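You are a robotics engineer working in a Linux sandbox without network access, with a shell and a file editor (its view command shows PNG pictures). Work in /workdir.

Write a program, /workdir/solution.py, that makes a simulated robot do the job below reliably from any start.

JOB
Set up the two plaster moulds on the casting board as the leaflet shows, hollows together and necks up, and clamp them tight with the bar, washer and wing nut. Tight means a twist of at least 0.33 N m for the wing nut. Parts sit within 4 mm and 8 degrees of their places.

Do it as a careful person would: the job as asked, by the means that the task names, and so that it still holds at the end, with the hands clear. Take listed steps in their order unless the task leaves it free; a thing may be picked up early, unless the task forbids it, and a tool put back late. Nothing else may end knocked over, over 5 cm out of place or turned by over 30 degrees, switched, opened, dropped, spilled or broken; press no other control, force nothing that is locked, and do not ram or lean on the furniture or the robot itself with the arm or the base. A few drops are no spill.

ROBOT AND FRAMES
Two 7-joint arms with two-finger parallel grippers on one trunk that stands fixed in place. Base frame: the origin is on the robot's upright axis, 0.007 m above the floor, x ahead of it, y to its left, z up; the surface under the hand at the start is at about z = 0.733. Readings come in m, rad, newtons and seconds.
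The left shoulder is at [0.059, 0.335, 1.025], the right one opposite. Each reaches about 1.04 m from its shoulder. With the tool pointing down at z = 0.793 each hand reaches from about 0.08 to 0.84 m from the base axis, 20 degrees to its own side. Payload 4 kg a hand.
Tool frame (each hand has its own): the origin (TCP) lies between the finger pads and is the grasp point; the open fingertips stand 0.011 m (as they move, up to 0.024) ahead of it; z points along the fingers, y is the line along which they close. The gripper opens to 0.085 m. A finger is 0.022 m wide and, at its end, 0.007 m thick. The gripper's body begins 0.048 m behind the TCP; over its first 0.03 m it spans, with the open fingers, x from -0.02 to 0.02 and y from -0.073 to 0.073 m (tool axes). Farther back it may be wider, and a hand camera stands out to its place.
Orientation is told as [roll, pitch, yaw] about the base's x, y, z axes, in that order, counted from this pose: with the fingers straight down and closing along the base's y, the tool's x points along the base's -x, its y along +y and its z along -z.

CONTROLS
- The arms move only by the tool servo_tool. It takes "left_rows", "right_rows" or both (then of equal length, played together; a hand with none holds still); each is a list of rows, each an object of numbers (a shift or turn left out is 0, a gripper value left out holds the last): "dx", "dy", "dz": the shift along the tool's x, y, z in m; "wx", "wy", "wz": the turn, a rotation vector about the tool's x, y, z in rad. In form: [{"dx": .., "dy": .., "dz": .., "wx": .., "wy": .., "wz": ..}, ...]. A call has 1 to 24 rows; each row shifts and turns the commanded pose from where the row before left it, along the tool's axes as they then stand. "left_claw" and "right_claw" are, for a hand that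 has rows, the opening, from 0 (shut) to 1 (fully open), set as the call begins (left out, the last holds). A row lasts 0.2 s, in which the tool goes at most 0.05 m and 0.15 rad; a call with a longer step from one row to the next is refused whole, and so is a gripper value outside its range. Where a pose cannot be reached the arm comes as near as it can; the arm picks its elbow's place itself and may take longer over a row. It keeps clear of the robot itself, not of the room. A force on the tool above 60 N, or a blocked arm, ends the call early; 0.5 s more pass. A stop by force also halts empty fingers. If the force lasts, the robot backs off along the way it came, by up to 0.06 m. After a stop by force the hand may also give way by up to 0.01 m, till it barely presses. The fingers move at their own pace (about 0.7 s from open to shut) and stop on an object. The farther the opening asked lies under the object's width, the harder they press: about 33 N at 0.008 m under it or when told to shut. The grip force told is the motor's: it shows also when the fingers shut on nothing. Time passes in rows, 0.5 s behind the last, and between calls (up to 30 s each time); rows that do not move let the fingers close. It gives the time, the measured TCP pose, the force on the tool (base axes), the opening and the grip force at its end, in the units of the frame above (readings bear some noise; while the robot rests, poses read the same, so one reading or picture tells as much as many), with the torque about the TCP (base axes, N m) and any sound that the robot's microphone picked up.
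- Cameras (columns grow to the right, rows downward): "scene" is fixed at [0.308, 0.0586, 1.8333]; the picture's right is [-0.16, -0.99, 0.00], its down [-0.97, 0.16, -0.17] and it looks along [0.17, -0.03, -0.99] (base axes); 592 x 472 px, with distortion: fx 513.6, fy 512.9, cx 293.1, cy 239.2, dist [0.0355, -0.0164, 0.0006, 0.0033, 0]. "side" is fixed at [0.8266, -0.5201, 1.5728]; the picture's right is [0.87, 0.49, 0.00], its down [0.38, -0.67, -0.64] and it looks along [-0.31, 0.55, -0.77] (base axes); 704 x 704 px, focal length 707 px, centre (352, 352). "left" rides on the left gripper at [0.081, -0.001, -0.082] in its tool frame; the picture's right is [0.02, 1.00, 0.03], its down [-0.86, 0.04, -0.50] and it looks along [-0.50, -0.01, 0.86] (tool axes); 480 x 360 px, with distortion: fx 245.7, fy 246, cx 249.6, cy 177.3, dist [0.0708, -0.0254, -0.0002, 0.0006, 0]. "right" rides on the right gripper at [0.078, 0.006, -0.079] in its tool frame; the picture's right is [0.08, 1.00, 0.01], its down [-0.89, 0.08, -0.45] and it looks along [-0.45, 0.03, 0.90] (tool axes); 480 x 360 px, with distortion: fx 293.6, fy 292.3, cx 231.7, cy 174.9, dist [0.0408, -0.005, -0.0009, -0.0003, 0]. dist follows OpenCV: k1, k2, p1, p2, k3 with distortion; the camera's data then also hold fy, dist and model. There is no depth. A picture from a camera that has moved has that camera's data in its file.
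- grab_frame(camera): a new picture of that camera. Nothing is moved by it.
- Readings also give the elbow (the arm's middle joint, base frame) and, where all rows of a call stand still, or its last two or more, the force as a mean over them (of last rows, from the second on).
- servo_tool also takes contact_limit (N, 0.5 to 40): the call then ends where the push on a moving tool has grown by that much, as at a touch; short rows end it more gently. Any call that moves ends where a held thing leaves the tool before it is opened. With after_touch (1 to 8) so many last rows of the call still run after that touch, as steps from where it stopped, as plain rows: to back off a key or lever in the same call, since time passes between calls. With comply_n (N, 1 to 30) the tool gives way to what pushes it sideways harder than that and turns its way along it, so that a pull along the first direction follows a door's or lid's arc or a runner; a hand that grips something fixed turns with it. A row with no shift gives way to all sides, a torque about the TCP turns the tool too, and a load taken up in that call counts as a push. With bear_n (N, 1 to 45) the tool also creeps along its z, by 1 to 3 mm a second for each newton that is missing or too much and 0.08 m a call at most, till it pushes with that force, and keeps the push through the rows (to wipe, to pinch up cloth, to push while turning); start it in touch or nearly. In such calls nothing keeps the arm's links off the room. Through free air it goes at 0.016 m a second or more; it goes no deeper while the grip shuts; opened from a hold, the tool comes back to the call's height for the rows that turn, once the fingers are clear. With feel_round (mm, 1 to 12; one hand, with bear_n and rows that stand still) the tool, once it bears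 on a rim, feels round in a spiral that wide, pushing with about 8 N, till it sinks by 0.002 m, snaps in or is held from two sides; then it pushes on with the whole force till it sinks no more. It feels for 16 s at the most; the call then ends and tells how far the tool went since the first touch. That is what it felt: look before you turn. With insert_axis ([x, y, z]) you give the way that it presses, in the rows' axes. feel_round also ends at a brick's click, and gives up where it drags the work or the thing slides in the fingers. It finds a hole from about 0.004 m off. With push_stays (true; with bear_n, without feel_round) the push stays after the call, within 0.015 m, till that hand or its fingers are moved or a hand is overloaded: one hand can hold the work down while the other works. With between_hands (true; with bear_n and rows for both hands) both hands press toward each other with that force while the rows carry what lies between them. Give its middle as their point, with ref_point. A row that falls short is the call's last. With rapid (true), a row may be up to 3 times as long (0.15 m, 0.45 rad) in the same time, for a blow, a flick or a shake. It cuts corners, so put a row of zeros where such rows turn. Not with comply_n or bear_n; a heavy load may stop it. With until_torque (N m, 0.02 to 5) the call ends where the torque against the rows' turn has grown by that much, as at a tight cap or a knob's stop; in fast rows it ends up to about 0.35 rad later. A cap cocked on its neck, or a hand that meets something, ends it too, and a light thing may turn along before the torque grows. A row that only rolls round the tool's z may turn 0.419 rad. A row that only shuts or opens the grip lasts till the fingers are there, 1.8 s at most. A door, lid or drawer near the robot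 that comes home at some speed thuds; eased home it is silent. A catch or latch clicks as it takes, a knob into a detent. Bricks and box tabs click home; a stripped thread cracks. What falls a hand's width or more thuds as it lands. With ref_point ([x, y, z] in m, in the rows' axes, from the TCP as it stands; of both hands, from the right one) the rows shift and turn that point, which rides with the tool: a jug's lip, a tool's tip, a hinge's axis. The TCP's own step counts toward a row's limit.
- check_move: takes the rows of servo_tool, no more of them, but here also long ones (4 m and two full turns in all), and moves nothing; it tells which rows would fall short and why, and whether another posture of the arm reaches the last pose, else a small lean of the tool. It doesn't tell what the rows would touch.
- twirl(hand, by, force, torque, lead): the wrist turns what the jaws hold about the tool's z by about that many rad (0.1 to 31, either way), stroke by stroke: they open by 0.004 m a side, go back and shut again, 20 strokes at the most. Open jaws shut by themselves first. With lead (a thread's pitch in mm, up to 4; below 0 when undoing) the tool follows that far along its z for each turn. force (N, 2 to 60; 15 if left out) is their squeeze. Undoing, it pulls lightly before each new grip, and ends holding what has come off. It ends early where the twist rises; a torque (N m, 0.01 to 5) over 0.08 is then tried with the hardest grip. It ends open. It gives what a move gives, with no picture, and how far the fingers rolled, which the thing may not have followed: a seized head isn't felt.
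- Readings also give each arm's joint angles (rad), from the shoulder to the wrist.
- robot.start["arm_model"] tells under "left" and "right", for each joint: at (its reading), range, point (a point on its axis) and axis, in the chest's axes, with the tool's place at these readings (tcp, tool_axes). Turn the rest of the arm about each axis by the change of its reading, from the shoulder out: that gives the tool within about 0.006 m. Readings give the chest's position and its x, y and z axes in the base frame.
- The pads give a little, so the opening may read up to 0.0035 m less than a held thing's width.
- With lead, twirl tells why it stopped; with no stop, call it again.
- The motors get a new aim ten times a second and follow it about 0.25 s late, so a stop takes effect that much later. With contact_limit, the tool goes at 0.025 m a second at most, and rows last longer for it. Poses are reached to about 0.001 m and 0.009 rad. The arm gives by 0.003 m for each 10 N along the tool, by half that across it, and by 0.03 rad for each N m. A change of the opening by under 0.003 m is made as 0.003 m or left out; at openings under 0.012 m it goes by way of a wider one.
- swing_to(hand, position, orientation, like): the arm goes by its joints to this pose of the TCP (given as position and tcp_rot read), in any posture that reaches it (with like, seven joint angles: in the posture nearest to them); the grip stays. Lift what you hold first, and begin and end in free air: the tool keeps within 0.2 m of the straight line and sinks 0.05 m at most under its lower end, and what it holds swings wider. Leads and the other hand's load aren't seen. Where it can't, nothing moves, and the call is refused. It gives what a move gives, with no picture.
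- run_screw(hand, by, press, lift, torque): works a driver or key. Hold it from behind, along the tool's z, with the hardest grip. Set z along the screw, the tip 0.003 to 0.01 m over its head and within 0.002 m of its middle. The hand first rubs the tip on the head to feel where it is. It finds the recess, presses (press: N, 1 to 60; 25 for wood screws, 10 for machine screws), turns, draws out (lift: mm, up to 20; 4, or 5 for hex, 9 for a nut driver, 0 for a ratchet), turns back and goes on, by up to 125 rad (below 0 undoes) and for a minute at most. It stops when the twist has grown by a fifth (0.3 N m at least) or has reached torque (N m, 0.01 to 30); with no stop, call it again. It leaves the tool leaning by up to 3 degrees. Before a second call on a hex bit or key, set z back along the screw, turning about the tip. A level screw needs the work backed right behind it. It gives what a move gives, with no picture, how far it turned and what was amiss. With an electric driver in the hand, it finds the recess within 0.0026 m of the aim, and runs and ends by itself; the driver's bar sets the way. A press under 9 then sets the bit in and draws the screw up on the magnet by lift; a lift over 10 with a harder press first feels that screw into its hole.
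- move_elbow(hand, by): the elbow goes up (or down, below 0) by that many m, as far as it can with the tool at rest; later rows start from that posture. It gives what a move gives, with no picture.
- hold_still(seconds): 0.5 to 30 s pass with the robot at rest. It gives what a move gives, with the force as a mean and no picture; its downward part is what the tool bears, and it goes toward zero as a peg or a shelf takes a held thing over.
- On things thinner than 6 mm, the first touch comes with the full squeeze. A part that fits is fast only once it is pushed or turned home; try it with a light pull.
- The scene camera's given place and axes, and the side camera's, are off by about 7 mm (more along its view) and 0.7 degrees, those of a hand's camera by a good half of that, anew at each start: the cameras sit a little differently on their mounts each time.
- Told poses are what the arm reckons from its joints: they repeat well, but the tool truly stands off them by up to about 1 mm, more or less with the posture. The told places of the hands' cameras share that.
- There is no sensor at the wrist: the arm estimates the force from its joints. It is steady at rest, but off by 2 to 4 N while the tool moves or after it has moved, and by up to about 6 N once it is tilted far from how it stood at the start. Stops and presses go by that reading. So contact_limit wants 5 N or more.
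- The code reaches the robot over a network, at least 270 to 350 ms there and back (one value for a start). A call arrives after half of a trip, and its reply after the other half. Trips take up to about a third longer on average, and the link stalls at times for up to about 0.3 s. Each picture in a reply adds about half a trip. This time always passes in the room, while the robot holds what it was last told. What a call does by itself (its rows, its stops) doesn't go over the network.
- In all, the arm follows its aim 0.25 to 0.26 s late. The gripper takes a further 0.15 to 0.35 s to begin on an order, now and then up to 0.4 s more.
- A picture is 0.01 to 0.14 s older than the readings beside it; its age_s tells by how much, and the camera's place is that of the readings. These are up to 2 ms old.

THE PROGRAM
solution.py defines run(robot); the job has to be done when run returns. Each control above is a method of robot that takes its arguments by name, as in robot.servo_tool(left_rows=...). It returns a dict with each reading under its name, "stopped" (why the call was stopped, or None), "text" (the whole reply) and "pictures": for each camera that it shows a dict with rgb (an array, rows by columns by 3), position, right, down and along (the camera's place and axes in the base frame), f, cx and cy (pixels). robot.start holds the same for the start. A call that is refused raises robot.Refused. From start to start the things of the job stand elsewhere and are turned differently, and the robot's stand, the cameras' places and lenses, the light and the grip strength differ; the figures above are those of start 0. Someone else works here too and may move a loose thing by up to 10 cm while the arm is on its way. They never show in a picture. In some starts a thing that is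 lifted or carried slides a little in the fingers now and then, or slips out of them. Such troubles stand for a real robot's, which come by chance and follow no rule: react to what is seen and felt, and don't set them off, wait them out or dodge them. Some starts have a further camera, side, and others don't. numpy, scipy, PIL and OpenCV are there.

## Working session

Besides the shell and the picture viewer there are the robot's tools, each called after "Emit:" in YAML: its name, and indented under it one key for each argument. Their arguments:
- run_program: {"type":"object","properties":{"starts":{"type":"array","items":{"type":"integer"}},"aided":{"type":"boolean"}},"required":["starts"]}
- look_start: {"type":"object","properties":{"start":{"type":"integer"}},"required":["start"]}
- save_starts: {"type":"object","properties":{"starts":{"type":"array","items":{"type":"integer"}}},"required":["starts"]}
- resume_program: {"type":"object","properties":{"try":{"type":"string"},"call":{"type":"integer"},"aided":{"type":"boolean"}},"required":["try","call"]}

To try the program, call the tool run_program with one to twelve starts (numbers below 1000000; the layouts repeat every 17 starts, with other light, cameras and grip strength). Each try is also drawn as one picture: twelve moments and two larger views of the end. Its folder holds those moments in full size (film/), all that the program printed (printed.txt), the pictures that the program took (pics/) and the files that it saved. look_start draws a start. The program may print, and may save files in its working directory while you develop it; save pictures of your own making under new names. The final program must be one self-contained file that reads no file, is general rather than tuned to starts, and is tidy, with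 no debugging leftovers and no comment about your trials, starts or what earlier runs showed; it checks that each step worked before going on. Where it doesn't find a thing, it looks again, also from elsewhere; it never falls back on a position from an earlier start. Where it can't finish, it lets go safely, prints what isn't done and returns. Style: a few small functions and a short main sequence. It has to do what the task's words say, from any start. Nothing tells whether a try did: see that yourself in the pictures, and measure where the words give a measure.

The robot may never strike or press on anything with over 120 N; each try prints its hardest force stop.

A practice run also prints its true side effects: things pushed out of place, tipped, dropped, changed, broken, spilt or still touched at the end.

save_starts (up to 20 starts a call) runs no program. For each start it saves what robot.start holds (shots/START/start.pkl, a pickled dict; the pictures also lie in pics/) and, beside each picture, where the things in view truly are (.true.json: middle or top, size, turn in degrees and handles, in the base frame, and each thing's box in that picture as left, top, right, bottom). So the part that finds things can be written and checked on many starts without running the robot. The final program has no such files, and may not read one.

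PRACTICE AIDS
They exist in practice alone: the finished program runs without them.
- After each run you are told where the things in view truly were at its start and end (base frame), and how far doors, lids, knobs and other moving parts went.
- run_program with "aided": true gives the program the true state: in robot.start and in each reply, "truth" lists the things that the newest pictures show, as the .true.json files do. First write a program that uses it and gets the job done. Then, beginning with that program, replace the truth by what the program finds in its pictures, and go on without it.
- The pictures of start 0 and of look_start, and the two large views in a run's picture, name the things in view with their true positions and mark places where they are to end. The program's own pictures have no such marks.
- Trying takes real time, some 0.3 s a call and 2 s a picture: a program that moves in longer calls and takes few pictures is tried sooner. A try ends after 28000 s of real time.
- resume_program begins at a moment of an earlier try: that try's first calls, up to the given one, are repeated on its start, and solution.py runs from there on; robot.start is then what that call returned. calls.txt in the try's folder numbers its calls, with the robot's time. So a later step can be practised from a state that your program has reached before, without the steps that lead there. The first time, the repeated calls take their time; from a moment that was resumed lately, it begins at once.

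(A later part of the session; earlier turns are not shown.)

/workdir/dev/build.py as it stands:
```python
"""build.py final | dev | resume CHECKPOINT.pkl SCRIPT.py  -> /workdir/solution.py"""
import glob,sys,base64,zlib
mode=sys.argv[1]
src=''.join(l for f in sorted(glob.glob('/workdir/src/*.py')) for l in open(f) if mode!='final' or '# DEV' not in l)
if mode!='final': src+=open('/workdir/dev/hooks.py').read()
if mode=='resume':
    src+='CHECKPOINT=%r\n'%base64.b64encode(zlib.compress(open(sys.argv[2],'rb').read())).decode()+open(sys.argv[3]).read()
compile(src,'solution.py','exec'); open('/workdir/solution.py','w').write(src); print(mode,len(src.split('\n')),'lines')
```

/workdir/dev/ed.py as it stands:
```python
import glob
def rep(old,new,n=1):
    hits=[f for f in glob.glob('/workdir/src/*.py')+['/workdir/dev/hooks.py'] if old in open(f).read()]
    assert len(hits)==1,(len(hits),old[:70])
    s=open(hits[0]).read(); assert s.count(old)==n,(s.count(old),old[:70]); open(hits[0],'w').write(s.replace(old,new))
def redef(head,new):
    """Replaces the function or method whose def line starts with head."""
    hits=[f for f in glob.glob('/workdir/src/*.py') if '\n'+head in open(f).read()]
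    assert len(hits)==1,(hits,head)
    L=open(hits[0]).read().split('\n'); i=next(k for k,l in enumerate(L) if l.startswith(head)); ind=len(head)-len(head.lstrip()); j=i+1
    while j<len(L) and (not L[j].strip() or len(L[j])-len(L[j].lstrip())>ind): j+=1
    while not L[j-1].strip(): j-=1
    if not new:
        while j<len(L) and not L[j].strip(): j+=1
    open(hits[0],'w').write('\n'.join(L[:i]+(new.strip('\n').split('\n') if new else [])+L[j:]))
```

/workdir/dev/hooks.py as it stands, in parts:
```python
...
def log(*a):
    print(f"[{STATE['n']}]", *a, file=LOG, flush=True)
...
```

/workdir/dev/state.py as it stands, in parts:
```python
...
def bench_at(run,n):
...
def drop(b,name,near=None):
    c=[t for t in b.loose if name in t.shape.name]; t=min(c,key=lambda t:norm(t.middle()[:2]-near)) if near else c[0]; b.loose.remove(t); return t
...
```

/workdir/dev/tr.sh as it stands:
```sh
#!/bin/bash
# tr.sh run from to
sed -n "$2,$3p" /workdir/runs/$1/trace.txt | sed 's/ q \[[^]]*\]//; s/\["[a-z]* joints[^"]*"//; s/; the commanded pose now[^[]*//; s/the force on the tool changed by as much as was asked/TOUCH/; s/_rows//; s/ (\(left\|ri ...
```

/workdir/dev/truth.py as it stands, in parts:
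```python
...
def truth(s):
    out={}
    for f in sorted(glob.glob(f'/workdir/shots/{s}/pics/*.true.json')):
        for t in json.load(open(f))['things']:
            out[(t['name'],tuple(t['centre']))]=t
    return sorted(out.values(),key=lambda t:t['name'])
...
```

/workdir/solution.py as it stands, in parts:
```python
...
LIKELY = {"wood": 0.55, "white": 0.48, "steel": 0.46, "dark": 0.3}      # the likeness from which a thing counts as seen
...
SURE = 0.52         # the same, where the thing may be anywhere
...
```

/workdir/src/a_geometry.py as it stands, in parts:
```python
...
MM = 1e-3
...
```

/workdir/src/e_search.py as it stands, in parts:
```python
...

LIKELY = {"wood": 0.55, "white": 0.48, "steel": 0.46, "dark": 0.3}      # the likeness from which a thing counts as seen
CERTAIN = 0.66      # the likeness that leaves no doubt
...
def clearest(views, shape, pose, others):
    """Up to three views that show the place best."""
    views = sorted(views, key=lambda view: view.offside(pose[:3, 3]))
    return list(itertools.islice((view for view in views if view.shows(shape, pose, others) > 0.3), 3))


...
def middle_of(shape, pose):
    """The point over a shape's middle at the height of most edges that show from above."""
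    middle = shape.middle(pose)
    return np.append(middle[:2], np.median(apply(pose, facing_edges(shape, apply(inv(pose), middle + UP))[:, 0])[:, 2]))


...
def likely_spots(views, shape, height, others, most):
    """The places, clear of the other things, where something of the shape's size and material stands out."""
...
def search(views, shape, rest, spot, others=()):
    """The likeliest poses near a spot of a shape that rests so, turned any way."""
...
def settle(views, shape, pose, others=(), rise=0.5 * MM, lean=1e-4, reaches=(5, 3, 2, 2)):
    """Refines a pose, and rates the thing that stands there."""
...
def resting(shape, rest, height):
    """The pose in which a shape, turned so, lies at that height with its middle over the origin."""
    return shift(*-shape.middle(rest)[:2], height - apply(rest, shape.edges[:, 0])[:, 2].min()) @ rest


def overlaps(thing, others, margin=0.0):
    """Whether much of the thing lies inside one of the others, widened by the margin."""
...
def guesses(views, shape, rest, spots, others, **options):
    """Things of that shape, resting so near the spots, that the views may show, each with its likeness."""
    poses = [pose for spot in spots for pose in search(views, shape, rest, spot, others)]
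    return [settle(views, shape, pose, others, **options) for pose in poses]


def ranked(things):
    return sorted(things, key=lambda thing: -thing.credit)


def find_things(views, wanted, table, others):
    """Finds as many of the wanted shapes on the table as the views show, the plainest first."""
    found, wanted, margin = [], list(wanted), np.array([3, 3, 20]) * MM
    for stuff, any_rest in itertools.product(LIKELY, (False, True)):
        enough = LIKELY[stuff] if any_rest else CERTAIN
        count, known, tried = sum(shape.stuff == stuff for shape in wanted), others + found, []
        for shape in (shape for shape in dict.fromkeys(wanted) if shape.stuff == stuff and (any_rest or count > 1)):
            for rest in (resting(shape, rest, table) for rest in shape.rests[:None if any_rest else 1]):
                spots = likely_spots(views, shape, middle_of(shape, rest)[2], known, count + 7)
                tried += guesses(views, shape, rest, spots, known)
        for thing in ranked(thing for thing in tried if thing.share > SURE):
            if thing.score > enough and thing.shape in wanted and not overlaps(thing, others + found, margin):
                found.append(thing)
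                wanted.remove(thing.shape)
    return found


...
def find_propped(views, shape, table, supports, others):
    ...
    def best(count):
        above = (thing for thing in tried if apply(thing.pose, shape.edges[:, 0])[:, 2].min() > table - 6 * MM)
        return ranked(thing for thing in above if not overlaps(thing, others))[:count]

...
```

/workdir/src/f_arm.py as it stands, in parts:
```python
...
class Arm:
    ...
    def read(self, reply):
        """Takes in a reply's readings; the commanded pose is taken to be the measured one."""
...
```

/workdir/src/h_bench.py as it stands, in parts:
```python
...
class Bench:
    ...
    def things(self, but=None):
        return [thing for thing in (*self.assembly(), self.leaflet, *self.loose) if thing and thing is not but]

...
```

View /tmp/m.png

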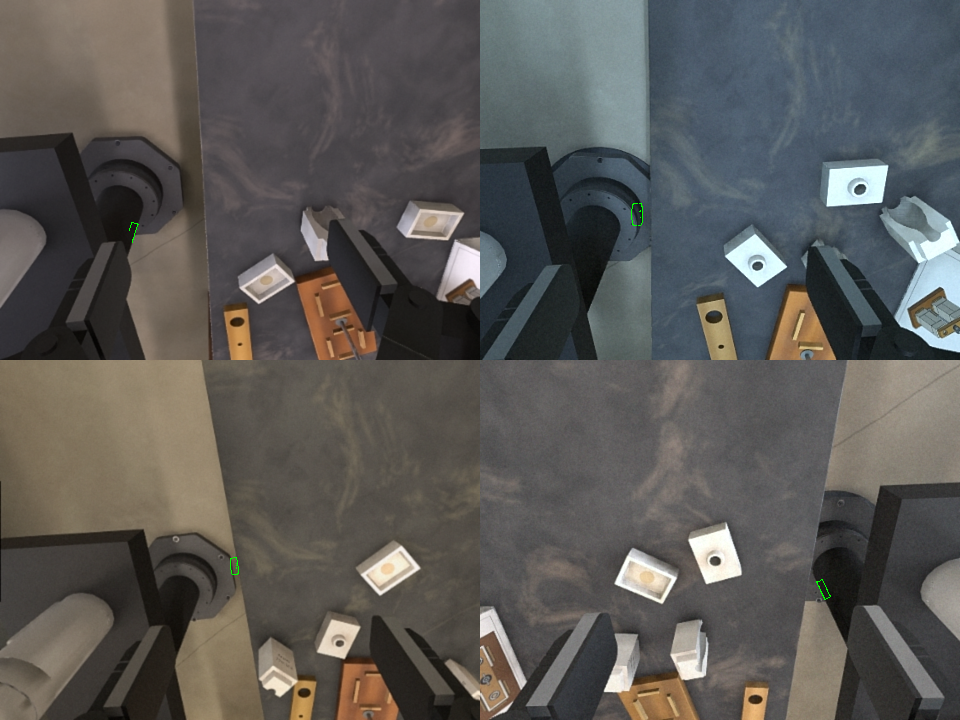

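```bash
cd /workdir && export OMP_NUM_THREADS=1 OPENBLAS_NUM_THREADS=1 && python3 - <<'E'
exec(open('dev/ed.py').read())
rep('''LIKELY = {"wood": 0.55, "white": 0.48, "steel": 0.46, "dark": 0.3}      # the likeness from which a thing counts as seen''',
'''LIKELY = {"wood": 0.55, "white": 0.48, "steel": 0.46, "dark": 0.4}      # the likeness from which a thing counts as seen''')
rep('''def find_things(views, wanted, table, others):''','''def seen_twice(views, thing, others):
    """Whether two views show the place, as what lies on the floor can pass for a part in a single one."""
    return len(clearest(views, thing.shape, thing.pose, others)) >= min(len(views), 2)


def find_things(views, wanted, table, others):''')
rep("ranked(thing for thing in tried if thing.share > SURE):","ranked(thing for thing in tried if thing.share > SURE and seen_twice(views, thing, known)):")
rep("return ranked(thing for thing in above if not overlaps(thing, others))[:count]","return ranked(t for t in above if not overlaps(t, others) and seen_twice(views, t, others))[:count]")
E
grep -B1 -A3 "propped" runs/027_start135/log.txt | tail -12 | cut -c1-170; bash dev/tr.sh 027_start135 441 448 200; grep -h "DROPPED" -A0 runs/027*/log.txt | wc -l; for d in runs/027*; do grep -h "left the tool" $d/trace.txt | sed 's/ q \[[^]]*\]//' | cut -c1-125; done
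```

```text
[169]    other washer 0.01 (0.01 0.05) moved 3.2 err [-316.9  617.9   11.2] yaw -0.0 tilt 90.0/0
[201] propped?
[201]   found washer [ 614.  -231.1  737.8] 0.55/0.53 err [1.  0.9 0.8] yaw -0.0 tilt 4.3/0
[201] MOVE mould collar left seat cost 0.00 from [457.  298.6 756.6] to [536.2  23.3 873.6] tilts [ 0. -0.] w 56 gap 9 cpu 81
[203]    review mould collar 0.92 (0.92 0.93) moved 1.1 err [ 0.8 -0.4 -0. ] yaw 0.3 tilt 0.0/0
--
[447] DROPPED
[482] propped?
[499] propped?
[499]   found wing nut [ 585.2 -309.5  738.9] 0.59/0.49 err [ 0.2 -0.5 -1.1] yaw -3.2 tilt 114.2/115
[499] MOVE wing nut right SIDE cost 0.27 from [ 587.  -300.1  756.9] to [ 535.9 -198.2  758.8] tilts [ 0.8 -0. ] w 47 gap 9 cpu 316
[501]    review wing nut 0.76 (0.64 0.55) moved 9.4 err [0.6 0.4 1.6] yaw -0.4 tilt 98.5/115
441 servo {left: (3, [20.7, 0.0, -21.7, -0.0, 0.0, 0.0])} -> t1094 [ 524.5 -198.4  787. ] F [-0.6, 0.1, -2.3] T [-0.37, -0.19, 0.02] o 0.0467 g 66.9  ]
442 servo {left: (8, [147.0, 0.3, -153.8, -0.0, 0.0, 0.0])} -> t1097 [ 526.  -199.3 1000.1] F [0.2, 0.1, -1.6] T [-0.16, 0.12, 0.05] o 0.0467 g 66.5  ]
443 swing_to {hand: left} REFUSED it found no way there; nothing moved
444 swing {hand: left} -> t1101 [ 353.3   -7.7 1043.9] F [-0.7, -0.7, -0.6] T [0.1, 0.07, -0.1] o 0.0465 g 60.1  []
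445 swing {hand: left} -> t1108 [ 515.8 -206.6 1004. ] F [0.4, 1.8, -1.3] T [-0.23, 0.19, -0.08] o 0.0465 g 59.0  []
446 look {camera: left}
447 servo {left: (12, [133.7, 0.6, 191.3, 0.0, 1.2, 3.1]), contact_limit: 7} -> t1117 [ 516.1 -205.   800.1] F [-0.7, 0.6, -0.8] T [-0.23, -0.01, 0.17] o 0.0348 g 0.1 stopped in row 11: the held thing
448 servo {left: (3, [-17.2, 0.0, -24.6, 0.0, 0.0, 0.0])} -> t1119 [ 516.  -205.   830.1] F [-0.3, 0.6, -1.6] T [-0.24, -0.1, 0.02] o 0.0352 g 0.1  ]
31
198 servo {'right_rows': (7, [-0.5, 0.7, -186.2, 0.0, 0.0, -0.0])} -> t516 [ 434.7 -424.5  983.3] F [-0.6, -2.4, -0.8] T [0.3
230 servo {'right_rows': (7, [-0.6, -1.4, -186.6, -0.0, 0.0, 0.0])} -> t582 [ 434.2 -440.4  885.8] F [-0.7, -2.3, -0.8] T [0.
108 servo {'left_rows': (6, [0.5, -0.1, -173.0, 1.0, -1.0, -1.0])} -> t302 [514.4 -25.9 847. ] F [0.0, -0.8, -2.3] T [0.04, 0
211 servo {'left_rows': (7, [0.2, -0.5, -181.7, -0.0, -0.0, 0.0])} -> t589 [456.2 297.6 788.6] F [-0.1, 0.1, 0.5] T [-0.05, 0
334 swing {'hand': 'left'} -> t845 [ 402.4 -218.1  968.7] F [-2.8, 1.1, -1.6] T [-0.1, -0.31, 0.14] o 0.0348 g 0.2 stopped (l
368 swing {'hand': 'right'} -> t933 [ 504.6 -186.2  992.4] F [-2.2, 0.7, 0.0] T [-0.05, -0.28, 0.05] o 0.0352 g 0.0 stopped (
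447 servo {'left_rows': (12, [133.7, 0.6, 191.3, 0.0, 1.2, 3.1]), 'contact_limit': 7} -> t1117 [ 516.1 -205.   800.1] F [-0.7
97 servo {'right_rows': (3, [0.0, 0.1, -30.0, 0.0, 0.0, -0.0])} -> t330 [ 529.3 -206.8  798.7] F [-1.3, -1.2, -1.1] T [0.29, 
157 servo {'left_rows': (8, [4.0, 0.3, 159.3, -1.1, 2.1, -0.9]), 'contact_limit': 7} -> t467 [572.  -39.8 892.7] F [0.5, 0.5,
273 servo {'left_rows': (6, [-0.1, 0.5, -164.0, -1.0, -0.0, 0.0])} -> t746 [476.  254.  794.2] F [-0.6, 0.4, -1.3] T [-0.01, 
131 servo {'right_rows': (6, [0.8, 0.2, -170.4, -1.0, 0.5, 0.0])} -> t365 [ 639.8 -186.3  954.4] F [0.0, 1.3, -0.8] T [-0.24,
110 servo {'left_rows': (3, [0.1, -0.1, -30.0, 0.0, -0.0, 0.0])} -> t315 [603.3  73.1 837.6] F [1.3, -1.4, -0.6] T [0.17, 0.1
144 servo {'left_rows': (6, [0.9, -0.7, -164.4, -1.0, 0.0, 0.0])} -> t394 [441.9  60.1 934.8] F [1.4, -2.3, -0.7] T [0.22, 0.
396 servo {'right_rows': (10, [-0.2, 0.2, 183.6, -5.7, 0.2, 0.5]), 'contact_limit': 7} -> t1287 [548.2 -95.5 847.6] F [-0.7, 
127 servo {'left_rows': (6, [-0.1, 0.1, -168.7, 0.0, 0.0, 1.0])} -> t350 [376.  297.  967.8] F [2.9, -1.9, -0.2] T [0.39, 0.2
159 servo {'left_rows': (6, [0.9, -0.0, -169.0, -0.0, 0.0, 0.0])} -> t426 [ 460.7 -107.6  961. ] F [1.2, -0.5, 1.5] T [0.16, 
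```

```bash
cd /workdir && export OMP_NUM_THREADS=1 OPENBLAS_NUM_THREADS=1 && cat > /tmp/t8.py <<'E'
exec(open('/workdir/dev/state.py').read())
import re
runs=sorted(glob.glob('runs/02[57]_start*'))
for run in runs[int(sys.argv[1])::2]:
    L=open(run+'/log.txt').read()
    n=int(re.search(r'\[(\d+)\] calibrated',L).group(1))
    first=int(sorted(glob.glob(run+'/cp*'))[0][-7:-4])
    b,V=bench_at(run,first); views=[V[k] for k in V if k<=n][:8]; out=[run[-3:]]
    f=lambda t:'%.2f/%.2f'%(t.score,t.share)
    for name in ('washer','nut'):
        w=[t for t in b.loose if name in t.shape.name][0]; s=w.shape
        tried=[]
        for rest in (resting(s,r,b.table) for r in s.rests):
            tried+=guesses(views,s,rest,likely_spots(views,s,middle_of(s,rest)[2],b.things(),8),b.things())
        F=sorted([t for t in tried if t.score>LIKELY[s.stuff] and seen_twice(views,t,b.things()) and not overlaps(t,b.things(),np.array([3,3,20])*MM)],key=lambda t:-t.share)
        out+=[name,'T',f(settle(views,s,w.pose,b.things(but=w))),'F',*map(f,F[:1])]
    print(*out,flush=True)
E
(python3 /tmp/t8.py 0 > /tmp/a0.txt 2>&1 & python3 /tmp/t8.py 1 > /tmp/a1.txt 2>&1; wait); cat /tmp/a0.txt /tmp/a1.txt | sort
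```

```text
120 washer T 0.54/0.59 F 0.42/0.43 nut T 0.65/0.63 F
121 washer T 0.58/0.66 F nut T 0.57/0.58 F
122 washer T 0.59/0.60 F 0.40/0.44 nut T 0.76/0.74 F
123 washer T 0.58/0.64 F nut T 0.67/0.63 F
124 washer T 0.63/0.64 F nut T 0.69/0.70 F
125 washer T 0.51/0.54 F 0.47/0.37 nut T 0.66/0.71 F
126 washer T 0.59/0.61 F nut T 0.67/0.61 F
127 washer T 0.61/0.60 F nut T 0.71/0.71 F
128 washer T 0.56/0.58 F nut T 0.66/0.66 F
129 washer T 0.65/0.69 F nut T 0.66/0.63 F
130 washer T 0.57/0.62 F nut T 0.71/0.65 F
131 washer T 0.58/0.57 F nut T 0.74/0.72 F
132 washer T 0.58/0.61 F 0.41/0.43 nut T 0.63/0.67 F
133 washer T 0.62/0.66 F 0.41/0.36 nut T 0.70/0.67 F
134 washer T 0.68/0.72 F 0.40/0.39 nut T 0.77/0.72 F
135 washer T 0.59/0.57 F 0.50/0.45 nut T 0.60/0.54 F
136 washer T 0.55/0.57 F nut T 0.66/0.60 F
137 washer T 0.71/0.77 F 0.55/0.51 nut T 0.75/0.73 F
138 washer T 0.11/0.43 F nut T 0.60/0.58 F
139 washer T 0.55/0.62 F nut T 0.61/0.58 F
140 washer T 0.62/0.58 F nut T 0.71/0.68 F
141 washer T 0.65/0.70 F nut T 0.68/0.72 F
142 washer T 0.63/0.65 F nut T 0.71/0.74 F
143 washer T 0.57/0.54 F nut T 0.69/0.59 F
```

```bash
cd /workdir && export OMP_NUM_THREADS=1 OPENBLAS_NUM_THREADS=1 && cat > /tmp/t8.py <<'E'
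exec(open('/workdir/dev/state.py').read())
import re
for run in ('runs/025_start121','runs/027_start135','runs/027_start143','runs/027_start138'):
    L=open(run+'/log.txt').read()
    n=int(re.search(r'\[(\d+)\] calibrated',L).group(1))
    first=int(sorted(glob.glob(run+'/cp*'))[0][-7:-4])
    b,V=bench_at(run,first); w=drop(b,'washer'); s=w.shape
    true=np.array([t for t in truth(int(run[-3:])%17) if 'washer' in t['name']][0]['centre'])
    f=lambda t:'%.2f/%.2f'%(t.score,t.share)
    for views in ([V[k] for k in V if k<=n][:8],[V[k] for k in V if k<=n]):
        t=ranked(guesses(views,s,resting(s,s.rests[0],b.table),[true],b.things()))[0]
        t2=settle(views,s,t.pose,b.things())
        c=clearest(views,s,t.pose,b.things())
        print(run[-3:],f(t),f(t2),[(views.index(v),f(u:=settle([v],s,t.pose,b.things())),((u.pose-t.pose)[:2,3]*1000).round(1).tolist()) for v in c])
E
python3 /tmp/t8.py
```

```text
121 0.63/0.72 0.63/0.71 [(6, '0.67/0.81', [-0.4, 0.1]), (5, '0.74/0.87', [0.3, -0.1]), (2, '0.48/0.51', [-0.2, 0.1])]
121 0.57/0.48 0.56/0.48 [(10, '0.50/0.51', [2.3, 0.3]), (9, '0.70/0.59', [-0.5, 0.3]), (13, '0.46/0.53', [0.5, -0.3])]
135 0.50/0.45 0.50/0.45 [(6, '0.38/0.36', [1.1, 2.5]), (7, '0.55/0.61', [0.9, 0.5]), (5, '0.59/0.48', [-0.1, -0.0])]
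135 0.50/0.45 0.50/0.45 [(6, '0.38/0.36', [1.1, 2.5]), (7, '0.55/0.61', [0.9, 0.5]), (5, '0.59/0.48', [-0.1, -0.0])]
143 0.57/0.54 0.57/0.54 [(2, '0.68/0.58', [2.9, 0.2]), (3, '0.47/0.48', [0.3, -0.2]), (0, '0.47/0.57', [0.3, 0.6])]
143 0.55/0.44 0.55/0.45 [(2, '0.67/0.58', [1.6, -0.3]), (3, '0.47/0.48', [-1.0, -0.2]), (8, '0.52/0.52', [0.0, 0.6])]
138 0.56/0.60 0.56/0.60 [(2, '0.50/0.55', [0.1, 0.1]), (1, '0.59/0.67', [-0.0, -0.0]), (6, '0.58/0.60', [0.2, -0.1])]
138 0.71/0.51 0.71/0.51 [(9, '0.71/0.55', [-0.2, 0.4]), (12, '0.88/0.63', [0.8, 0.3]), (10, '0.55/0.52', [-0.5, -0.7])]
```

```bash
cd /workdir && awk 'length>120 {print FILENAME": "FNR}' src/*.py; python3 dev/build.py dev; python3 -m pyflakes solution.py 2>/dev/null | head
```

```text
dev 1674 lines
```

Emit:
run_program:
  starts: [141,143,144,145,146,147,148,149,150,151,152,153]
  aided: true

```text
start 141: the program ran to its end; ended at 1147 s after 479 calls; force stops 0; side effects: none; picture: runs/028_start141/film.png
truly, at the start (base frame, m): casting board middle [0.483, 0.185, 0.819], turned -174.0 degrees; mould foot middle [0.328, 0.347, 0.749], turned 39.0 degrees; mould collar middle [0.569, 0.327, 0.753], turned -7.0 degrees; mould half middle [0.443, 0.06, 0.777], turned -154.0 degrees; mould half middle [0.299, 0.246, 0.777], turned -140.0 degrees; mould foot middle [0.459, -0.173, 0.749], turned -68.0 degrees; mould collar middle [0.495, -0.27, 0.753], turned -26.0 degrees; mould half middle [0.547, -0.142, 0.777], turned -144.0 degrees; mould half middle [0.604, 0.073, 0.777], turned -3.0 degrees; clamp bar middle [0.429, -0.061, 0.743], turned 163.0 degrees; thrust washer middle [0.484, 0.421, 0.741], turned -36.0 degrees; wing nut middle [0.504, 0.067, 0.743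], turned -90.0 degrees; leaflet middle [0.792, 0.143, 0.87], turned -91.0 degrees
truly, at the end (base frame, m): casting board middle [0.484, 0.185, 0.819], turned -173.0 degrees; mould foot middle [0.545, 0.193, 0.768], turned 7.0 degrees; mould collar middle [0.546, 0.193, 0.857], turned 7.0 degrees; mould half middle [0.528, 0.19, 0.81], turned -173.0 degrees; mould half middle [0.404, 0.176, 0.811], turned -173.0 degrees; mould foot middle [0.422, 0.178, 0.768], turned 7.0 degrees; mould collar middle [0.422, 0.178, 0.858], turned -173.0 degrees; mould half middle [0.439, 0.18, 0.811], turned 7.0 degrees; mould half middle [0.563, 0.195, 0.81], turned 7.0 degrees; clamp bar middle [0.483, 0.185, 0.872], turned 7.0 degrees; thrust washer middle [0.484, 0.186, 0.883], turned -29.0 degrees; wing nut middle [0.484, 0.185, 0.898], turned 21.0 degrees
Done: both moulds are set up and clamped tight.

start 143: the program ran to its end; ended at 1158 s after 469 calls; force stops 0; side effects: none; picture: runs/028_start143/film.png
truly, at the start (base frame, m): casting board middle [0.543, 0.052, 0.822], turned -109.0 degrees; mould foot middle [0.729, -0.258, 0.751], turned 171.0 degrees; mould collar middle [0.355, -0.163, 0.755], turned 100.0 degrees; mould half middle [0.661, -0.065, 0.779], turned -157.0 degrees; mould half middle [0.377, 0.296, 0.779], turned -52.0 degrees; mould foot middle [0.659, 0.363, 0.751], turned 32.0 degrees; mould collar middle [0.48, 0.352, 0.755], turned 160.0 degrees; mould half middle [0.46, -0.107, 0.779], turned -43.0 degrees; mould half middle [0.544, -0.182, 0.779], turned 91.0 degrees; clamp bar middle [0.397, 0.021, 0.745], turned -95.0 degrees; thrust washer middle [0.693, 0.292, 0.742], turned 0.0 degrees; wing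 nut middle [0.412, 0.172, 0.745], turned -93.0 degrees; leaflet middle [0.858, 0.061, 0.871], turned -101.0 degrees
truly, at the end (base frame, m): casting board middle [0.543, 0.052, 0.822], turned -109.0 degrees; mould foot middle [0.523, -0.008, 0.77], turned 71.0 degrees; mould collar middle [0.522, -0.008, 0.862], turned 72.0 degrees; mould half middle [0.559, 0.094, 0.814], turned -109.0 degrees; mould half middle [0.57, 0.129, 0.814], turned 71.0 degrees; mould foot middle [0.564, 0.112, 0.77], turned 71.0 degrees; mould collar middle [0.564, 0.112, 0.862], turned 71.0 degrees; mould half middle [0.517, -0.025, 0.814], turned -108.0 degrees; mould half middle [0.529, 0.009, 0.814], turned 72.0 degrees; clamp bar middle [0.543, 0.051, 0.877], turned -109.0 degrees; thrust washer middle [0.543, 0.052, 0.888], turned -72.0 degrees; wing nut middle [0.543, 0.052, 0.903], turned 143.0 degrees; number twelve tile middle [0.365, -0.865, 0.767], turned -93.0 degrees
Done: both moulds are set up and clamped tight.

start 144: the program ran to its end; ended at 1062 s after 453 calls; force stops 0; side effects: none; picture: runs/028_start144/film.png
truly, at the start (base frame, m): casting board middle [0.543, 0.103, 0.828], turned -104.0 degrees; mould foot middle [0.607, 0.263, 0.758], turned -32.0 degrees; mould collar middle [0.649, -0.112, 0.762], turned 172.0 degrees; mould half middle [0.691, 0.24, 0.786], turned -149.0 degrees; mould half middle [0.502, 0.391, 0.786], turned -159.0 degrees; mould foot middle [0.673, -0.279, 0.758], turned 138.0 degrees; mould collar middle [0.469, 0.275, 0.762], turned -126.0 degrees; mould half middle [0.716, 0.141, 0.786], turned 3.0 degrees; mould half middle [0.525, -0.093, 0.786], turned -63.0 degrees; clamp bar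 middle [0.427, -0.047, 0.753], turned -66.0 degrees; thrust washer middle [0.397, 0.164, 0.75], turned -3.0 degrees; wing nut middle [0.527, -0.241, 0.752], turned -19.0 degrees
truly, at the end (base frame, m): casting board middle [0.543, 0.102, 0.828], turned -105.0 degrees; mould foot middle [0.558, 0.162, 0.777], turned -105.0 degrees; mould collar middle [0.527, 0.044, 0.866], turned 75.0 degrees; mould half middle [0.522, 0.026, 0.819], turned -105.0 degrees; mould half middle [0.531, 0.061, 0.819], turned 75.0 degrees; mould foot middle [0.527, 0.043, 0.777], turned 75.0 degrees; mould collar middle [0.558, 0.163, 0.867], turned -105.0 degrees; mould half middle [0.553, 0.146, 0.819], turned -105.0 degrees; mould half middle [0.563, 0.18, 0.82], turned 75.0 degrees; clamp bar middle [0.542, 0.103, 0.881], turned -105.0 degrees; thrust washer middle [0.542, 0.102, 0.891], turned 73.0 degrees; wing nut middle [0.543, 0.102, 0.907], turned 61.0 degrees
Done: both moulds are set up and clamped tight.

start 145: the program ran to its end; ended at 1303 s after 511 calls; force stops 0; side effects: none; picture: runs/028_start145/film.png
truly, at the start (base frame, m): casting board middle [0.481, 0.021, 0.833], turned -120.0 degrees; mould foot middle [0.409, -0.252, 0.757], turned -97.0 degrees; mould collar middle [0.624, 0.23, 0.762], turned -2.0 degrees; mould half middle [0.521, 0.251, 0.787], turned -77.0 degrees; mould half middle [0.559, 0.406, 0.787], turned 147.0 degrees; mould foot middle [0.643, 0.007, 0.757], turned 25.0 degrees; mould collar middle [0.329, 0.271, 0.762], turned 92.0 degrees; mould half middle [0.646, -0.23, 0.787], turned -43.0 degrees; mould half middle [0.547, -0.174, 0.787], turned -134.0 degrees; clamp bar middle [0.311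, -0.08, 0.751], turned -98.0 degrees; thrust washer middle [0.296, 0.137, 0.749], turned -129.0 degrees; wing nut middle [0.642, 0.108, 0.751], turned 125.0 degrees
truly, at the end (base frame, m): casting board middle [0.472, 0.08, 0.833], turned -123.0 degrees; mould foot middle [0.436, 0.025, 0.777], turned -123.0 degrees; mould collar middle [0.509, 0.136, 0.874], turned 57.0 degrees; mould half middle [0.426, 0.009, 0.823], turned -123.0 degrees; mould half middle [0.499, 0.12, 0.824], turned -123.0 degrees; mould foot middle [0.508, 0.136, 0.778], turned 57.0 degrees; mould collar middle [0.437, 0.025, 0.874], turned 58.0 degrees; mould half middle [0.519, 0.152, 0.824], turned 57.0 degrees; mould half middle [0.447, 0.041, 0.824], turned 57.0 degrees; clamp bar middle [0.473, 0.08, 0.89], turned -123.0 degrees; thrust washer middle [0.473, 0.08, 0.901], turned -72.0 degrees; wing nut middle [0.472, 0.08, 0.918], turned 51.0 degrees; number twelve tile middle [0.417, -0.873, 0.772], turned -86.0 degrees
Done: both moulds are set up and clamped tight.

start 146: the program ran to its end; ended at 1095 s after 433 calls; force stops 0; side effects: none; picture: runs/028_start146/film.png
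truly, at the start (base frame, m): casting board middle [0.495, 0.075, 0.841], turned -86.0 degrees; mould foot middle [0.63, 0.392, 0.762], turned 105.0 degrees; mould collar middle [0.376, -0.014, 0.766], turned 65.0 degrees; mould half middle [0.623, 0.029, 0.793], turned -75.0 degrees; mould half middle [0.577, 0.283, 0.793], turned 84.0 degrees; mould foot middle [0.643, -0.183, 0.762], turned -109.0 degrees; mould collar middle [0.411, 0.285, 0.766], turned -66.0 degrees; mould half middle [0.369, -0.159, 0.793], turned -176.0 degrees; mould half middle [0.462, -0.268, 0.793], turned 54.0 degrees; clamp bar middle [0.303, 0.095, 0.755], turned -98.0 degrees; thrust washer middle [0.623, -0.042, 0.752], turned -177.0 degrees; wing nut middle [0.283, -0.114, 0.755], turned -81.0 degrees
truly, at the end (base frame, m): casting board middle [0.495, 0.075, 0.841], turned -86.0 degrees; mould foot middle [0.501, 0.004, 0.783], turned 94.0 degrees; mould collar middle [0.501, 0.004, 0.885], turned 94.0 degrees; mould half middle [0.503, -0.016, 0.831], turned -86.0 degrees; mould half middle [0.49, 0.166, 0.832], turned 94.0 degrees; mould foot middle [0.491, 0.145, 0.783], turned -86.0 degrees; mould collar middle [0.492, 0.145, 0.885], turned -86.0 degrees; mould half middle [0.5, 0.024, 0.831], turned 94.0 degrees; mould half middle [0.493, 0.125, 0.832], turned -86.0 degrees; clamp bar middle [0.497, 0.075, 0.902], turned -86.0 degrees; thrust washer middle [0.496, 0.075, 0.914], turned -83.0 degrees; wing nut middle [0.495, 0.075, 0.931], turned -48.0 degrees; number twelve tile middle [0.33, -0.825, 0.776], turned -92.0 degrees; number thirteen tile middle [0.417, -0.863, 0.776], turned -95.0 degrees; number five tile middle [0.323, -0.899, 0.775], turned -92.0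 degrees
Done: both moulds are set up and clamped tight.

start 147: the program ran to its end; ended at 1069 s after 437 calls; force stops 0; side effects: none; picture: runs/028_start147/film.png
truly, at the start (base frame, m): casting board middle [0.477, -0.018, 0.833], turned -81.0 degrees; mould foot middle [0.605, 0.084, 0.757], turned 56.0 degrees; mould collar middle [0.352, 0.242, 0.762], turned -52.0 degrees; mould half middle [0.46, 0.386, 0.787], turned 34.0 degrees; mould half middle [0.493, 0.264, 0.787], turned 78.0 degrees; mould foot middle [0.276, -0.343, 0.757], turned -110.0 degrees; mould collar middle [0.45, -0.364, 0.762], turned 57.0 degrees; mould half middle [0.432, -0.22, 0.787], turned -75.0 degrees; mould half middle [0.58, -0.323, 0.787], turned -68.0 degrees; clamp bar middle [0.333, -0.064, 0.751], turned 89.0 degrees; thrust washer middle [0.428, 0.157, 0.749], turned 89.0 degrees; wing nut middle [0.264, 0.031, 0.751], turned -86.0 degrees; leaflet middle [0.784, 0.012, 0.877], turned -91.0 degrees
truly, at the end (base frame, m): casting board middle [0.478, -0.017, 0.833], turned -81.0 degrees; mould foot middle [0.488, -0.084, 0.778], turned 98.0 degrees; mould collar middle [0.488, -0.084, 0.876], turned -82.0 degrees; mould half middle [0.485, -0.065, 0.824], turned 99.0 degrees; mould half middle [0.465, 0.068, 0.824], turned 99.0 degrees; mould foot middle [0.468, 0.049, 0.777], turned -81.0 degrees; mould collar middle [0.468, 0.05, 0.875], turned 99.0 degrees; mould half middle [0.47, 0.03, 0.824], turned -81.0 degrees; mould half middle [0.491, -0.103, 0.824], turned -81.0 degrees; clamp bar middle [0.478, -0.017, 0.891], turned 98.0 degrees; thrust washer middle [0.478, -0.016, 0.903], turned 172.0 degrees; wing nut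 middle [0.478, -0.017, 0.919], turned -64.0 degrees
Done: both moulds are set up and clamped tight.

start 148: the program ran to its end; ended at 1060 s after 446 calls; force stops 0; side effects: none; picture: runs/028_start148/film.png
truly, at the start (base frame, m): casting board middle [0.576, 0.069, 0.837], turned -89.0 degrees; mould foot middle [0.48, -0.153, 0.761], turned 108.0 degrees; mould collar middle [0.528, 0.483, 0.766], turned 120.0 degrees; mould half middle [0.708, 0.199, 0.791], turned 98.0 degrees; mould half middle [0.533, 0.299, 0.791], turned 62.0 degrees; mould foot middle [0.428, -0.298, 0.761], turned -75.0 degrees; mould collar middle [0.407, 0.366, 0.766], turned 43.0 degrees; mould half middle [0.656, -0.302, 0.791], turned -31.0 degrees; mould half middle [0.658, -0.197, 0.791], turned 90.0 degrees; clamp bar middle [0.388, -0.027, 0.755], turned -89.0 degrees; thrust washer middle [0.372, 0.17, 0.752], turned 21.0 degrees; wing nut middle [0.555, -0.134, 0.755], turned -81.0 degrees; leaflet middle [0.895, 0.032, 0.881], turned -82.0 degrees
truly, at the end (base frame, m): casting board middle [0.577, 0.069, 0.837], turned -90.0 degrees; mould foot middle [0.578, 0.001, 0.781], turned 90.0 degrees; mould collar middle [0.576, 0.137, 0.88], turned 90.0 degrees; mould half middle [0.576, 0.156, 0.828], turned 90.0 degrees; mould half middle [0.578, 0.02, 0.828], turned 90.0 degrees; mould foot middle [0.576, 0.136, 0.781], turned -90.0 degrees; mould collar middle [0.579, 0.0, 0.879], turned 90.0 degrees; mould half middle [0.579, -0.019, 0.828], turned -90.0 degrees; mould half middle [0.576, 0.118, 0.828], turned -90.0 degrees; clamp bar middle [0.577, 0.068, 0.895], turned -89.0 degrees; thrust washer middle [0.576, 0.069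, 0.907], turned 112.0 degrees; wing nut middle [0.577, 0.069, 0.923], turned 117.0 degrees
Done: both moulds are set up and clamped tight.

start 149: the program ran to its end; ended at 1265 s after 483 calls; force stops 0; side effects: none; picture: runs/028_start149/film.png
truly, at the start (base frame, m): casting board middle [0.534, 0.138, 0.811], turned -83.0 degrees; mould foot middle [0.441, 0.347, 0.742], turned -114.0 degrees; mould collar middle [0.664, 0.194, 0.746], turned 2.0 degrees; mould half middle [0.323, 0.322, 0.77], turned 54.0 degrees; mould half middle [0.453, 0.489, 0.77], turned -106.0 degrees; mould foot middle [0.703, -0.234, 0.742], turned -82.0 degrees; mould collar middle [0.571, -0.205, 0.746], turned -89.0 degrees; mould half middle [0.657, 0.1, 0.77], turned -72.0 degrees; mould half middle [0.43, -0.128, 0.77], turned 97.0 degrees; clamp bar middle [0.382, 0.185, 0.737], turned 137.0 degrees; thrust washer middle [0.504, 0.308, 0.734], turned 86.0 degrees; wing nut middle [0.409, 0.02, 0.737], turned 99.0 degrees
truly, at the end (base frame, m): casting board middle [0.537, 0.138, 0.811], turned -84.0 degrees; mould foot middle [0.53, 0.199, 0.761], turned 96.0 degrees; mould collar middle [0.53, 0.199, 0.85], turned 96.0 degrees; mould half middle [0.532, 0.181, 0.803], turned -84.0 degrees; mould half middle [0.542, 0.095, 0.803], turned 97.0 degrees; mould foot middle [0.544, 0.077, 0.761], turned -83.0 degrees; mould collar middle [0.543, 0.078, 0.85], turned -83.0 degrees; mould half middle [0.528, 0.217, 0.803], turned 96.0 degrees; mould half middle [0.546, 0.06, 0.803], turned -83.0 degrees; clamp bar middle [0.536, 0.139, 0.864], turned 96.0 degrees; thrust washer middle [0.536, 0.139, 0.874], turned -177.0 degrees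; wing nut middle [0.537, 0.138, 0.89], turned -34.0 degrees; number twelve tile middle [0.532, -0.801, 0.758], turned -81.0 degrees
Done: both moulds are set up and clamped tight.

start 150: the program ran to its end; ended at 1023 s after 411 calls; force stops 0; side effects: none; picture: runs/028_start150/film.png
truly, at the start (base frame, m): casting board middle [0.596, 0.059, 0.837], turned 104.0 degrees; mould foot middle [0.447, 0.191, 0.758], turned -144.0 degrees; mould collar middle [0.39, -0.202, 0.762], turned -70.0 degrees; mould half middle [0.734, 0.09, 0.789], turned -4.0 degrees; mould half middle [0.536, 0.307, 0.789], turned -92.0 degrees; mould foot middle [0.727, 0.285, 0.758], turned 168.0 degrees; mould collar middle [0.435, -0.426, 0.762], turned -152.0 degrees; mould half middle [0.518, -0.251, 0.789], turned -9.0 degrees; mould half middle [0.641, -0.306, 0.789], turned -164.0 degrees; clamp bar middle [0.392, 0.015, 0.751], turned -88.0 degrees; thrust washer middle [0.615, -0.112, 0.749], turned 166.0 degrees; wing nut middle [0.716, -0.191, 0.751], turned 171.0 degrees
truly, at the end (base frame, m): casting board middle [0.597, 0.059, 0.837], turned 104.0 degrees; mould foot middle [0.613, -0.009, 0.779], turned -76.0 degrees; mould collar middle [0.613, -0.009, 0.881], turned -76.0 degrees; mould half middle [0.586, 0.107, 0.827], turned -77.0 degrees; mould half middle [0.576, 0.147, 0.827], turned 104.0 degrees; mould foot middle [0.581, 0.127, 0.779], turned -76.0 degrees; mould collar middle [0.581, 0.127, 0.881], turned 104.0 degrees; mould half middle [0.609, 0.01, 0.827], turned 104.0 degrees; mould half middle [0.619, -0.029, 0.827], turned -76.0 degrees; clamp bar middle [0.597, 0.06, 0.897], turned -77.0 degrees;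 thrust washer middle [0.597, 0.06, 0.909], turned 65.0 degrees; wing nut middle [0.597, 0.059, 0.926], turned 91.0 degrees
Done: both moulds are set up and clamped tight.

start 151: the program ran to its end; ended at 1274 s after 493 calls; force stops 0; side effects: none; picture: runs/028_start151/film.png
truly, at the start (base frame, m): casting board middle [0.337, 0.053, 0.823], turned 95.0 degrees; mould foot middle [0.532, 0.381, 0.749], turned 127.0 degrees; mould collar middle [0.372, -0.301, 0.753], turned 163.0 degrees; mould half middle [0.609, 0.195, 0.778], turned -55.0 degrees; mould half middle [0.515, -0.026, 0.778], turned 106.0 degrees; mould foot middle [0.36, 0.245, 0.749], turned -49.0 degrees; mould collar middle [0.587, -0.391, 0.753], turned 173.0 degrees; mould half middle [0.372, -0.178, 0.778], turned -74.0 degrees; mould half middle [0.489, -0.22, 0.778], turned 80.0 degrees; clamp bar middle [0.276, -0.229, 0.743], turned -93.0 degrees; thrust washer middle [0.524, 0.233, 0.74], turned -140.0 degrees; wing nut middle [0.48, -0.295, 0.743], turned -44.0 degrees; leaflet middle [0.796, -0.093, 0.869], turned -96.0 degrees
truly, at the end (base frame, m): casting board middle [0.338, 0.053, 0.823], turned 95.0 degrees; mould foot middle [0.343, -0.012, 0.768], turned 95.0 degrees; mould collar middle [0.333, 0.117, 0.864], turned 94.0 degrees; mould half middle [0.341, 0.006, 0.814], turned 95.0 degrees; mould half middle [0.334, 0.099, 0.814], turned -86.0 degrees; mould foot middle [0.332, 0.118, 0.768], turned 94.0 degrees; mould collar middle [0.343, -0.013, 0.864], turned 95.0 degrees; mould half middle [0.331, 0.136, 0.814], turned 94.0 degrees; mould half middle [0.344, -0.032, 0.814], turned -85.0 degrees; clamp bar middle [0.337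, 0.052, 0.879], turned -85.0 degrees; thrust washer middle [0.337, 0.053, 0.89], turned -132.0 degrees; wing nut middle [0.338, 0.053, 0.906], turned -43.0 degrees
Done: both moulds are set up and clamped tight.

start 152: the program ran to its end; ended at 1288 s after 533 calls; force stops 0; side effects: none; picture: runs/028_start152/film.png
truly, at the start (base frame, m): casting board middle [0.548, 0.09, 0.824], turned -101.0 degrees; mould foot middle [0.487, -0.394, 0.746], turned -45.0 degrees; mould collar middle [0.59, 0.412, 0.751], turned -179.0 degrees; mould half middle [0.675, 0.352, 0.777], turned -58.0 degrees; mould half middle [0.562, 0.286, 0.777], turned -124.0 degrees; mould foot middle [0.482, -0.098, 0.746], turned 173.0 degrees; mould collar middle [0.456, 0.298, 0.751], turned 128.0 degrees; mould half middle [0.384, -0.159, 0.777], turned -171.0 degrees; mould half middle [0.612, -0.375, 0.777], turned 13.0 degrees; clamp bar middle [0.401, 0.117, 0.74], turned -82.0 degrees; thrust washer middle [0.613, -0.232, 0.737], turned -80.0 degrees; wing nut middle [0.335, -0.263, 0.74], turned -117.0 degrees
truly, at the end (base frame, m): casting board middle [0.548, 0.09, 0.824], turned -100.0 degrees; mould foot middle [0.536, 0.023, 0.767], turned -100.0 degrees; mould collar middle [0.536, 0.023, 0.867], turned -100.0 degrees; mould half middle [0.564, 0.178, 0.814], turned 79.0 degrees; mould half middle [0.532, 0.004, 0.814], turned -100.0 degrees; mould foot middle [0.561, 0.158, 0.767], turned 79.0 degrees; mould collar middle [0.56, 0.158, 0.867], turned 80.0 degrees; mould half middle [0.557, 0.139, 0.814], turned -101.0 degrees; mould half middle [0.539, 0.043, 0.814], turned 80.0 degrees; clamp bar middle [0.549, 0.09,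 0.883], turned -100.0 degrees; thrust washer middle [0.548, 0.09, 0.894], turned 13.0 degrees; wing nut middle [0.548, 0.09, 0.911], turned -172.0 degrees; number twelve tile middle [0.351, -0.855, 0.761], turned -92.0 degrees; number thirteen tile middle [0.437, -0.894, 0.761], turned -96.0 degrees
Done: both moulds are set up and clamped tight.

start 153: the program ran to its end; ended at 1006 s after 415 calls; force stops 0; side effects: none; picture: runs/028_start153/film.png
truly, at the start (base frame, m): casting board middle [0.628, 0.045, 0.816], turned 54.0 degrees; mould foot middle [0.7, 0.25, 0.745], turned 121.0 degrees; mould collar middle [0.481, -0.316, 0.749], turned -130.0 degrees; mould half middle [0.45, 0.307, 0.773], turned -9.0 degrees; mould half middle [0.539, 0.383, 0.773], turned -81.0 degrees; mould foot middle [0.689, 0.389, 0.745], turned -75.0 degrees; mould collar middle [0.68, -0.29, 0.749], turned 92.0 degrees; mould half middle [0.406, -0.235, 0.773], turned 92.0 degrees; mould half middle [0.584, -0.304, 0.773], turned 91.0 degrees; clamp bar middle [0.429, 0.02, 0.739], turned -122.0 degrees; thrust washer middle [0.56, -0.185, 0.737], turned -123.0 degrees; wing nut middle [0.409, 0.249, 0.739], turned -34.0 degrees; leaflet middle [0.862, -0.09, 0.865], turned -92.0 degrees
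truly, at the end (base frame, m): casting board middle [0.632, 0.044, 0.816], turned 54.0 degrees; mould foot middle [0.596, -0.006, 0.764], turned 54.0 degrees; mould collar middle [0.669, 0.094, 0.855], turned 54.0 degrees; mould half middle [0.585, -0.021, 0.807], turned -126.0 degrees; mould half middle [0.679, 0.109, 0.807], turned 54.0 degrees; mould foot middle [0.669, 0.094, 0.764], turned 54.0 degrees; mould collar middle [0.596, -0.006, 0.855], turned 54.0 degrees; mould half middle [0.658, 0.08, 0.807], turned -126.0 degrees; mould half middle [0.606, 0.008, 0.807], turned 54.0 degrees; clamp bar middle [0.631, 0.044, 0.87], turned -126.0 degrees; thrust washer middle [0.632, 0.044, 0.881], turned 66.0 degrees; wing nut middle [0.632, 0.044, 0.896], turned -63.0 degrees
Done: both moulds are set up and clamped tight.
```

```bash
cd /workdir && python3 dev/digest.py 028 30 | grep -v "held mould\|not picked\|held clamp" | cut -c1-135
```

```text
028_start141 moves 13 [479] END cpu 87 strokes 15 [0.03, 0.22, 0.72] sounds [] short 0
  [250]    over seat 18.8 stopped in row 6
  [251]    over seat 19.0 stopped in row 5
  [259]    over seat 18.7 stopped in row 7
  [260]    over seat 18.9 stopped in row 4
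  [268]    over seat 18.9 stopped in row 6
  [269]    over seat 19.0 stopped in row 5
  [277]   found washer [485.1 420.6 740.8] 0.75/0.70 err [-0.9 -0.4 -0.2] yaw 0.0 tilt 0.0/0
  [331] REFUSED swing_to it found no way there; nothing moved
  [353]    held wing nut share 0.59 [-1.2 -0.1  2.6  0.5 -6.5  0. ]
028_start143 moves 13 [469] END cpu 120 strokes 13 [0.05, 0.03, 0.84] sounds [('324', "heard: thud', 'stopped (right hand): the held")]
  [62] propped?
  [64]    other washer 0.70 (0.56 0.46) moved 9.4 err [-0.8 -0.7  0.9] yaw -0.0 tilt 21.7/0
  [200]    review mould collar 0.00 (0.00 0.01) moved 3.2 err [  9.  -98.    1.2] yaw 2.5 tilt 0.0/0
  [221]   found mould collar [468.1 451.1 755.8] 0.81/0.68 err [-0.9  0.1  0.8] yaw -0.4 tilt 0.0/0
  [291]    review washer 0.70 (0.56 0.30) moved 7.1 err [0.6 0.4 0.9] yaw 0.0 tilt 0.0/0
  [304]    over seat 18.7 stopped in row 6
  [322] REFUSED swing_to it found no way there; nothing moved
  [324] DROPPED
028_start144 moves 14 [453] END cpu 98 strokes 13 [0.04, 0.33, 0.74] sounds [] short 0
  [173] DROPPED
  [197]   found mould collar [ 647.9 -111.   761.8] 0.81/0.81 err [-1.1  0.  -0.2] yaw -0.1 tilt 0.0/0
  [310]    review wing nut 0.16 (0.16 0.04) moved 3.3 err [-99.7 -23.3  -0.7] yaw -2.5 tilt 0.0/0
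028_start145 moves 15 [511] END cpu 105 strokes 14 [0.05, 0.58, 0.82] sounds [] short 0
  [286]    review wing nut 0.81 (0.71 0.59) moved 7.1 err [0.5 1.2 0.9] yaw 0.3 tilt 98.5/115
  [298]    held wing nut share 0.34 [-0.8 -0.  -1.  -0.3 -2.6  0.4]
  [311]    review wing nut 0.37 (0.37 0.38) moved 2.0 err [-1.  -1.2 -0.7] yaw -8.8 tilt 98.5/98
  [339]    review wing nut 0.32 (0.32 0.42) moved 2.9 err [0.8 0.7 0.4] yaw -1.3 tilt 98.5/98
028_start146 moves 15 [433] END cpu 87 strokes 14 [0.01, 0.1, 0.73] sounds [] short 0
  [255]    review wing nut 0.77 (0.72 0.54) moved 8.9 err [-1.2  0.   1. ] yaw -0.2 tilt 98.5/115
  [260]    review wing nut 0.84 (0.77 0.53) moved 7.8 err [-0.1  0.1  0.4] yaw -0.4 tilt 115.0/115
028_start147 moves 13 [437] END cpu 77 strokes 16 [0.04, 0.27, 0.77] sounds [] short 0
028_start148 moves 13 [446] END cpu 89 strokes 15 [0.01, 0.02, 0.84] sounds [] short 0
  [40]    review mould foot 0.00 (0.00 0.03) moved 1.9 err [-55.8  79.6  -0.5] yaw -1.6 tilt 0.0/0
  [61]   found mould foot [ 483.2 -377.5  760.5] 0.87/0.86 err [-0.8 -0.5 -0.5] yaw 0.1 tilt 0.0/0
028_start149 moves 14 [483] END cpu 150 strokes 14 [-0.03, 0.16, 0.91] sounds [] short 0
  [46] DROPPED
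  [95] propped?
  [95]   found mould foot [517.6 197.6 767.2] 0.69/0.95 err [-0.4 -0.4  0.2] yaw 0.1 tilt 0.2/0
  [368]    held wing nut share 0.72 [-0.8  0.1 -2.6  0.   4.1 -0.3]
028_start150 moves 13 [411] END cpu 97 strokes 11 [0.03, 0.04, 0.72] sounds [] short 0
  [244] REFUSED swing_to it found no way there; nothing moved
028_start151 moves 15 [493] END cpu 132 strokes 12 [0.07, 0.04, 0.85] sounds [('296', "heard: thud', 'stopped in row 6 (right hand):"),
  [63] propped?
  [87]    other washer 0.65 (0.58 0.38) moved 10.9 err [0.4 0.9 1. ] yaw -0.0 tilt 18.1/0
  [162]    track 0.68 err [ 0.2 -2.1 -0.5] yaw 0.1 tilt 0.0/0
  [165]    track 0.63 err [ 0.1 -2.4 -0.5] yaw 0.0 tilt 0.0/0
  [187]    track 0.53 err [ 1.1 -2.  -0.5] yaw 0.6 tilt 0.0/0
  [260]    review washer 0.54 (0.32 0.32) moved 7.8 err [-1.3  0.3  1. ] yaw 0.0 tilt 18.1/0
  [264]    review washer 0.65 (0.53 0.47) moved 6.3 err [ 0.6 -0.2  0.4] yaw 0.0 tilt 0.0/0
  [279]    over seat 21.1 stopped in row 5
  [296] DROPPED
  [332] REFUSED swing_to it found no way there; nothing moved
  [334] DROPPED
028_start152 moves 15 [533] END cpu 119 strokes 15 [0.02, 0.22, 0.99] sounds [('269', "heard: thud', 'stopped (left hand): the held "),
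  [269] DROPPED
  [303] DROPPED
  [330]    review wing nut 0.29 (0.29 0.39) moved 2.5 err [ 1.3  0.6 -1. ] yaw 0.9 tilt 98.5/98
  [365]    held wing nut share 0.57 [-1.4  0.1  3.1 -0.9 -5.7  0.7]
028_start153 moves 12 [415] END cpu 80 strokes 15 [-0.05, 0.01, 0.92] sounds [] short 0
  [248]    over seat 20.0 stopped in row 7
```

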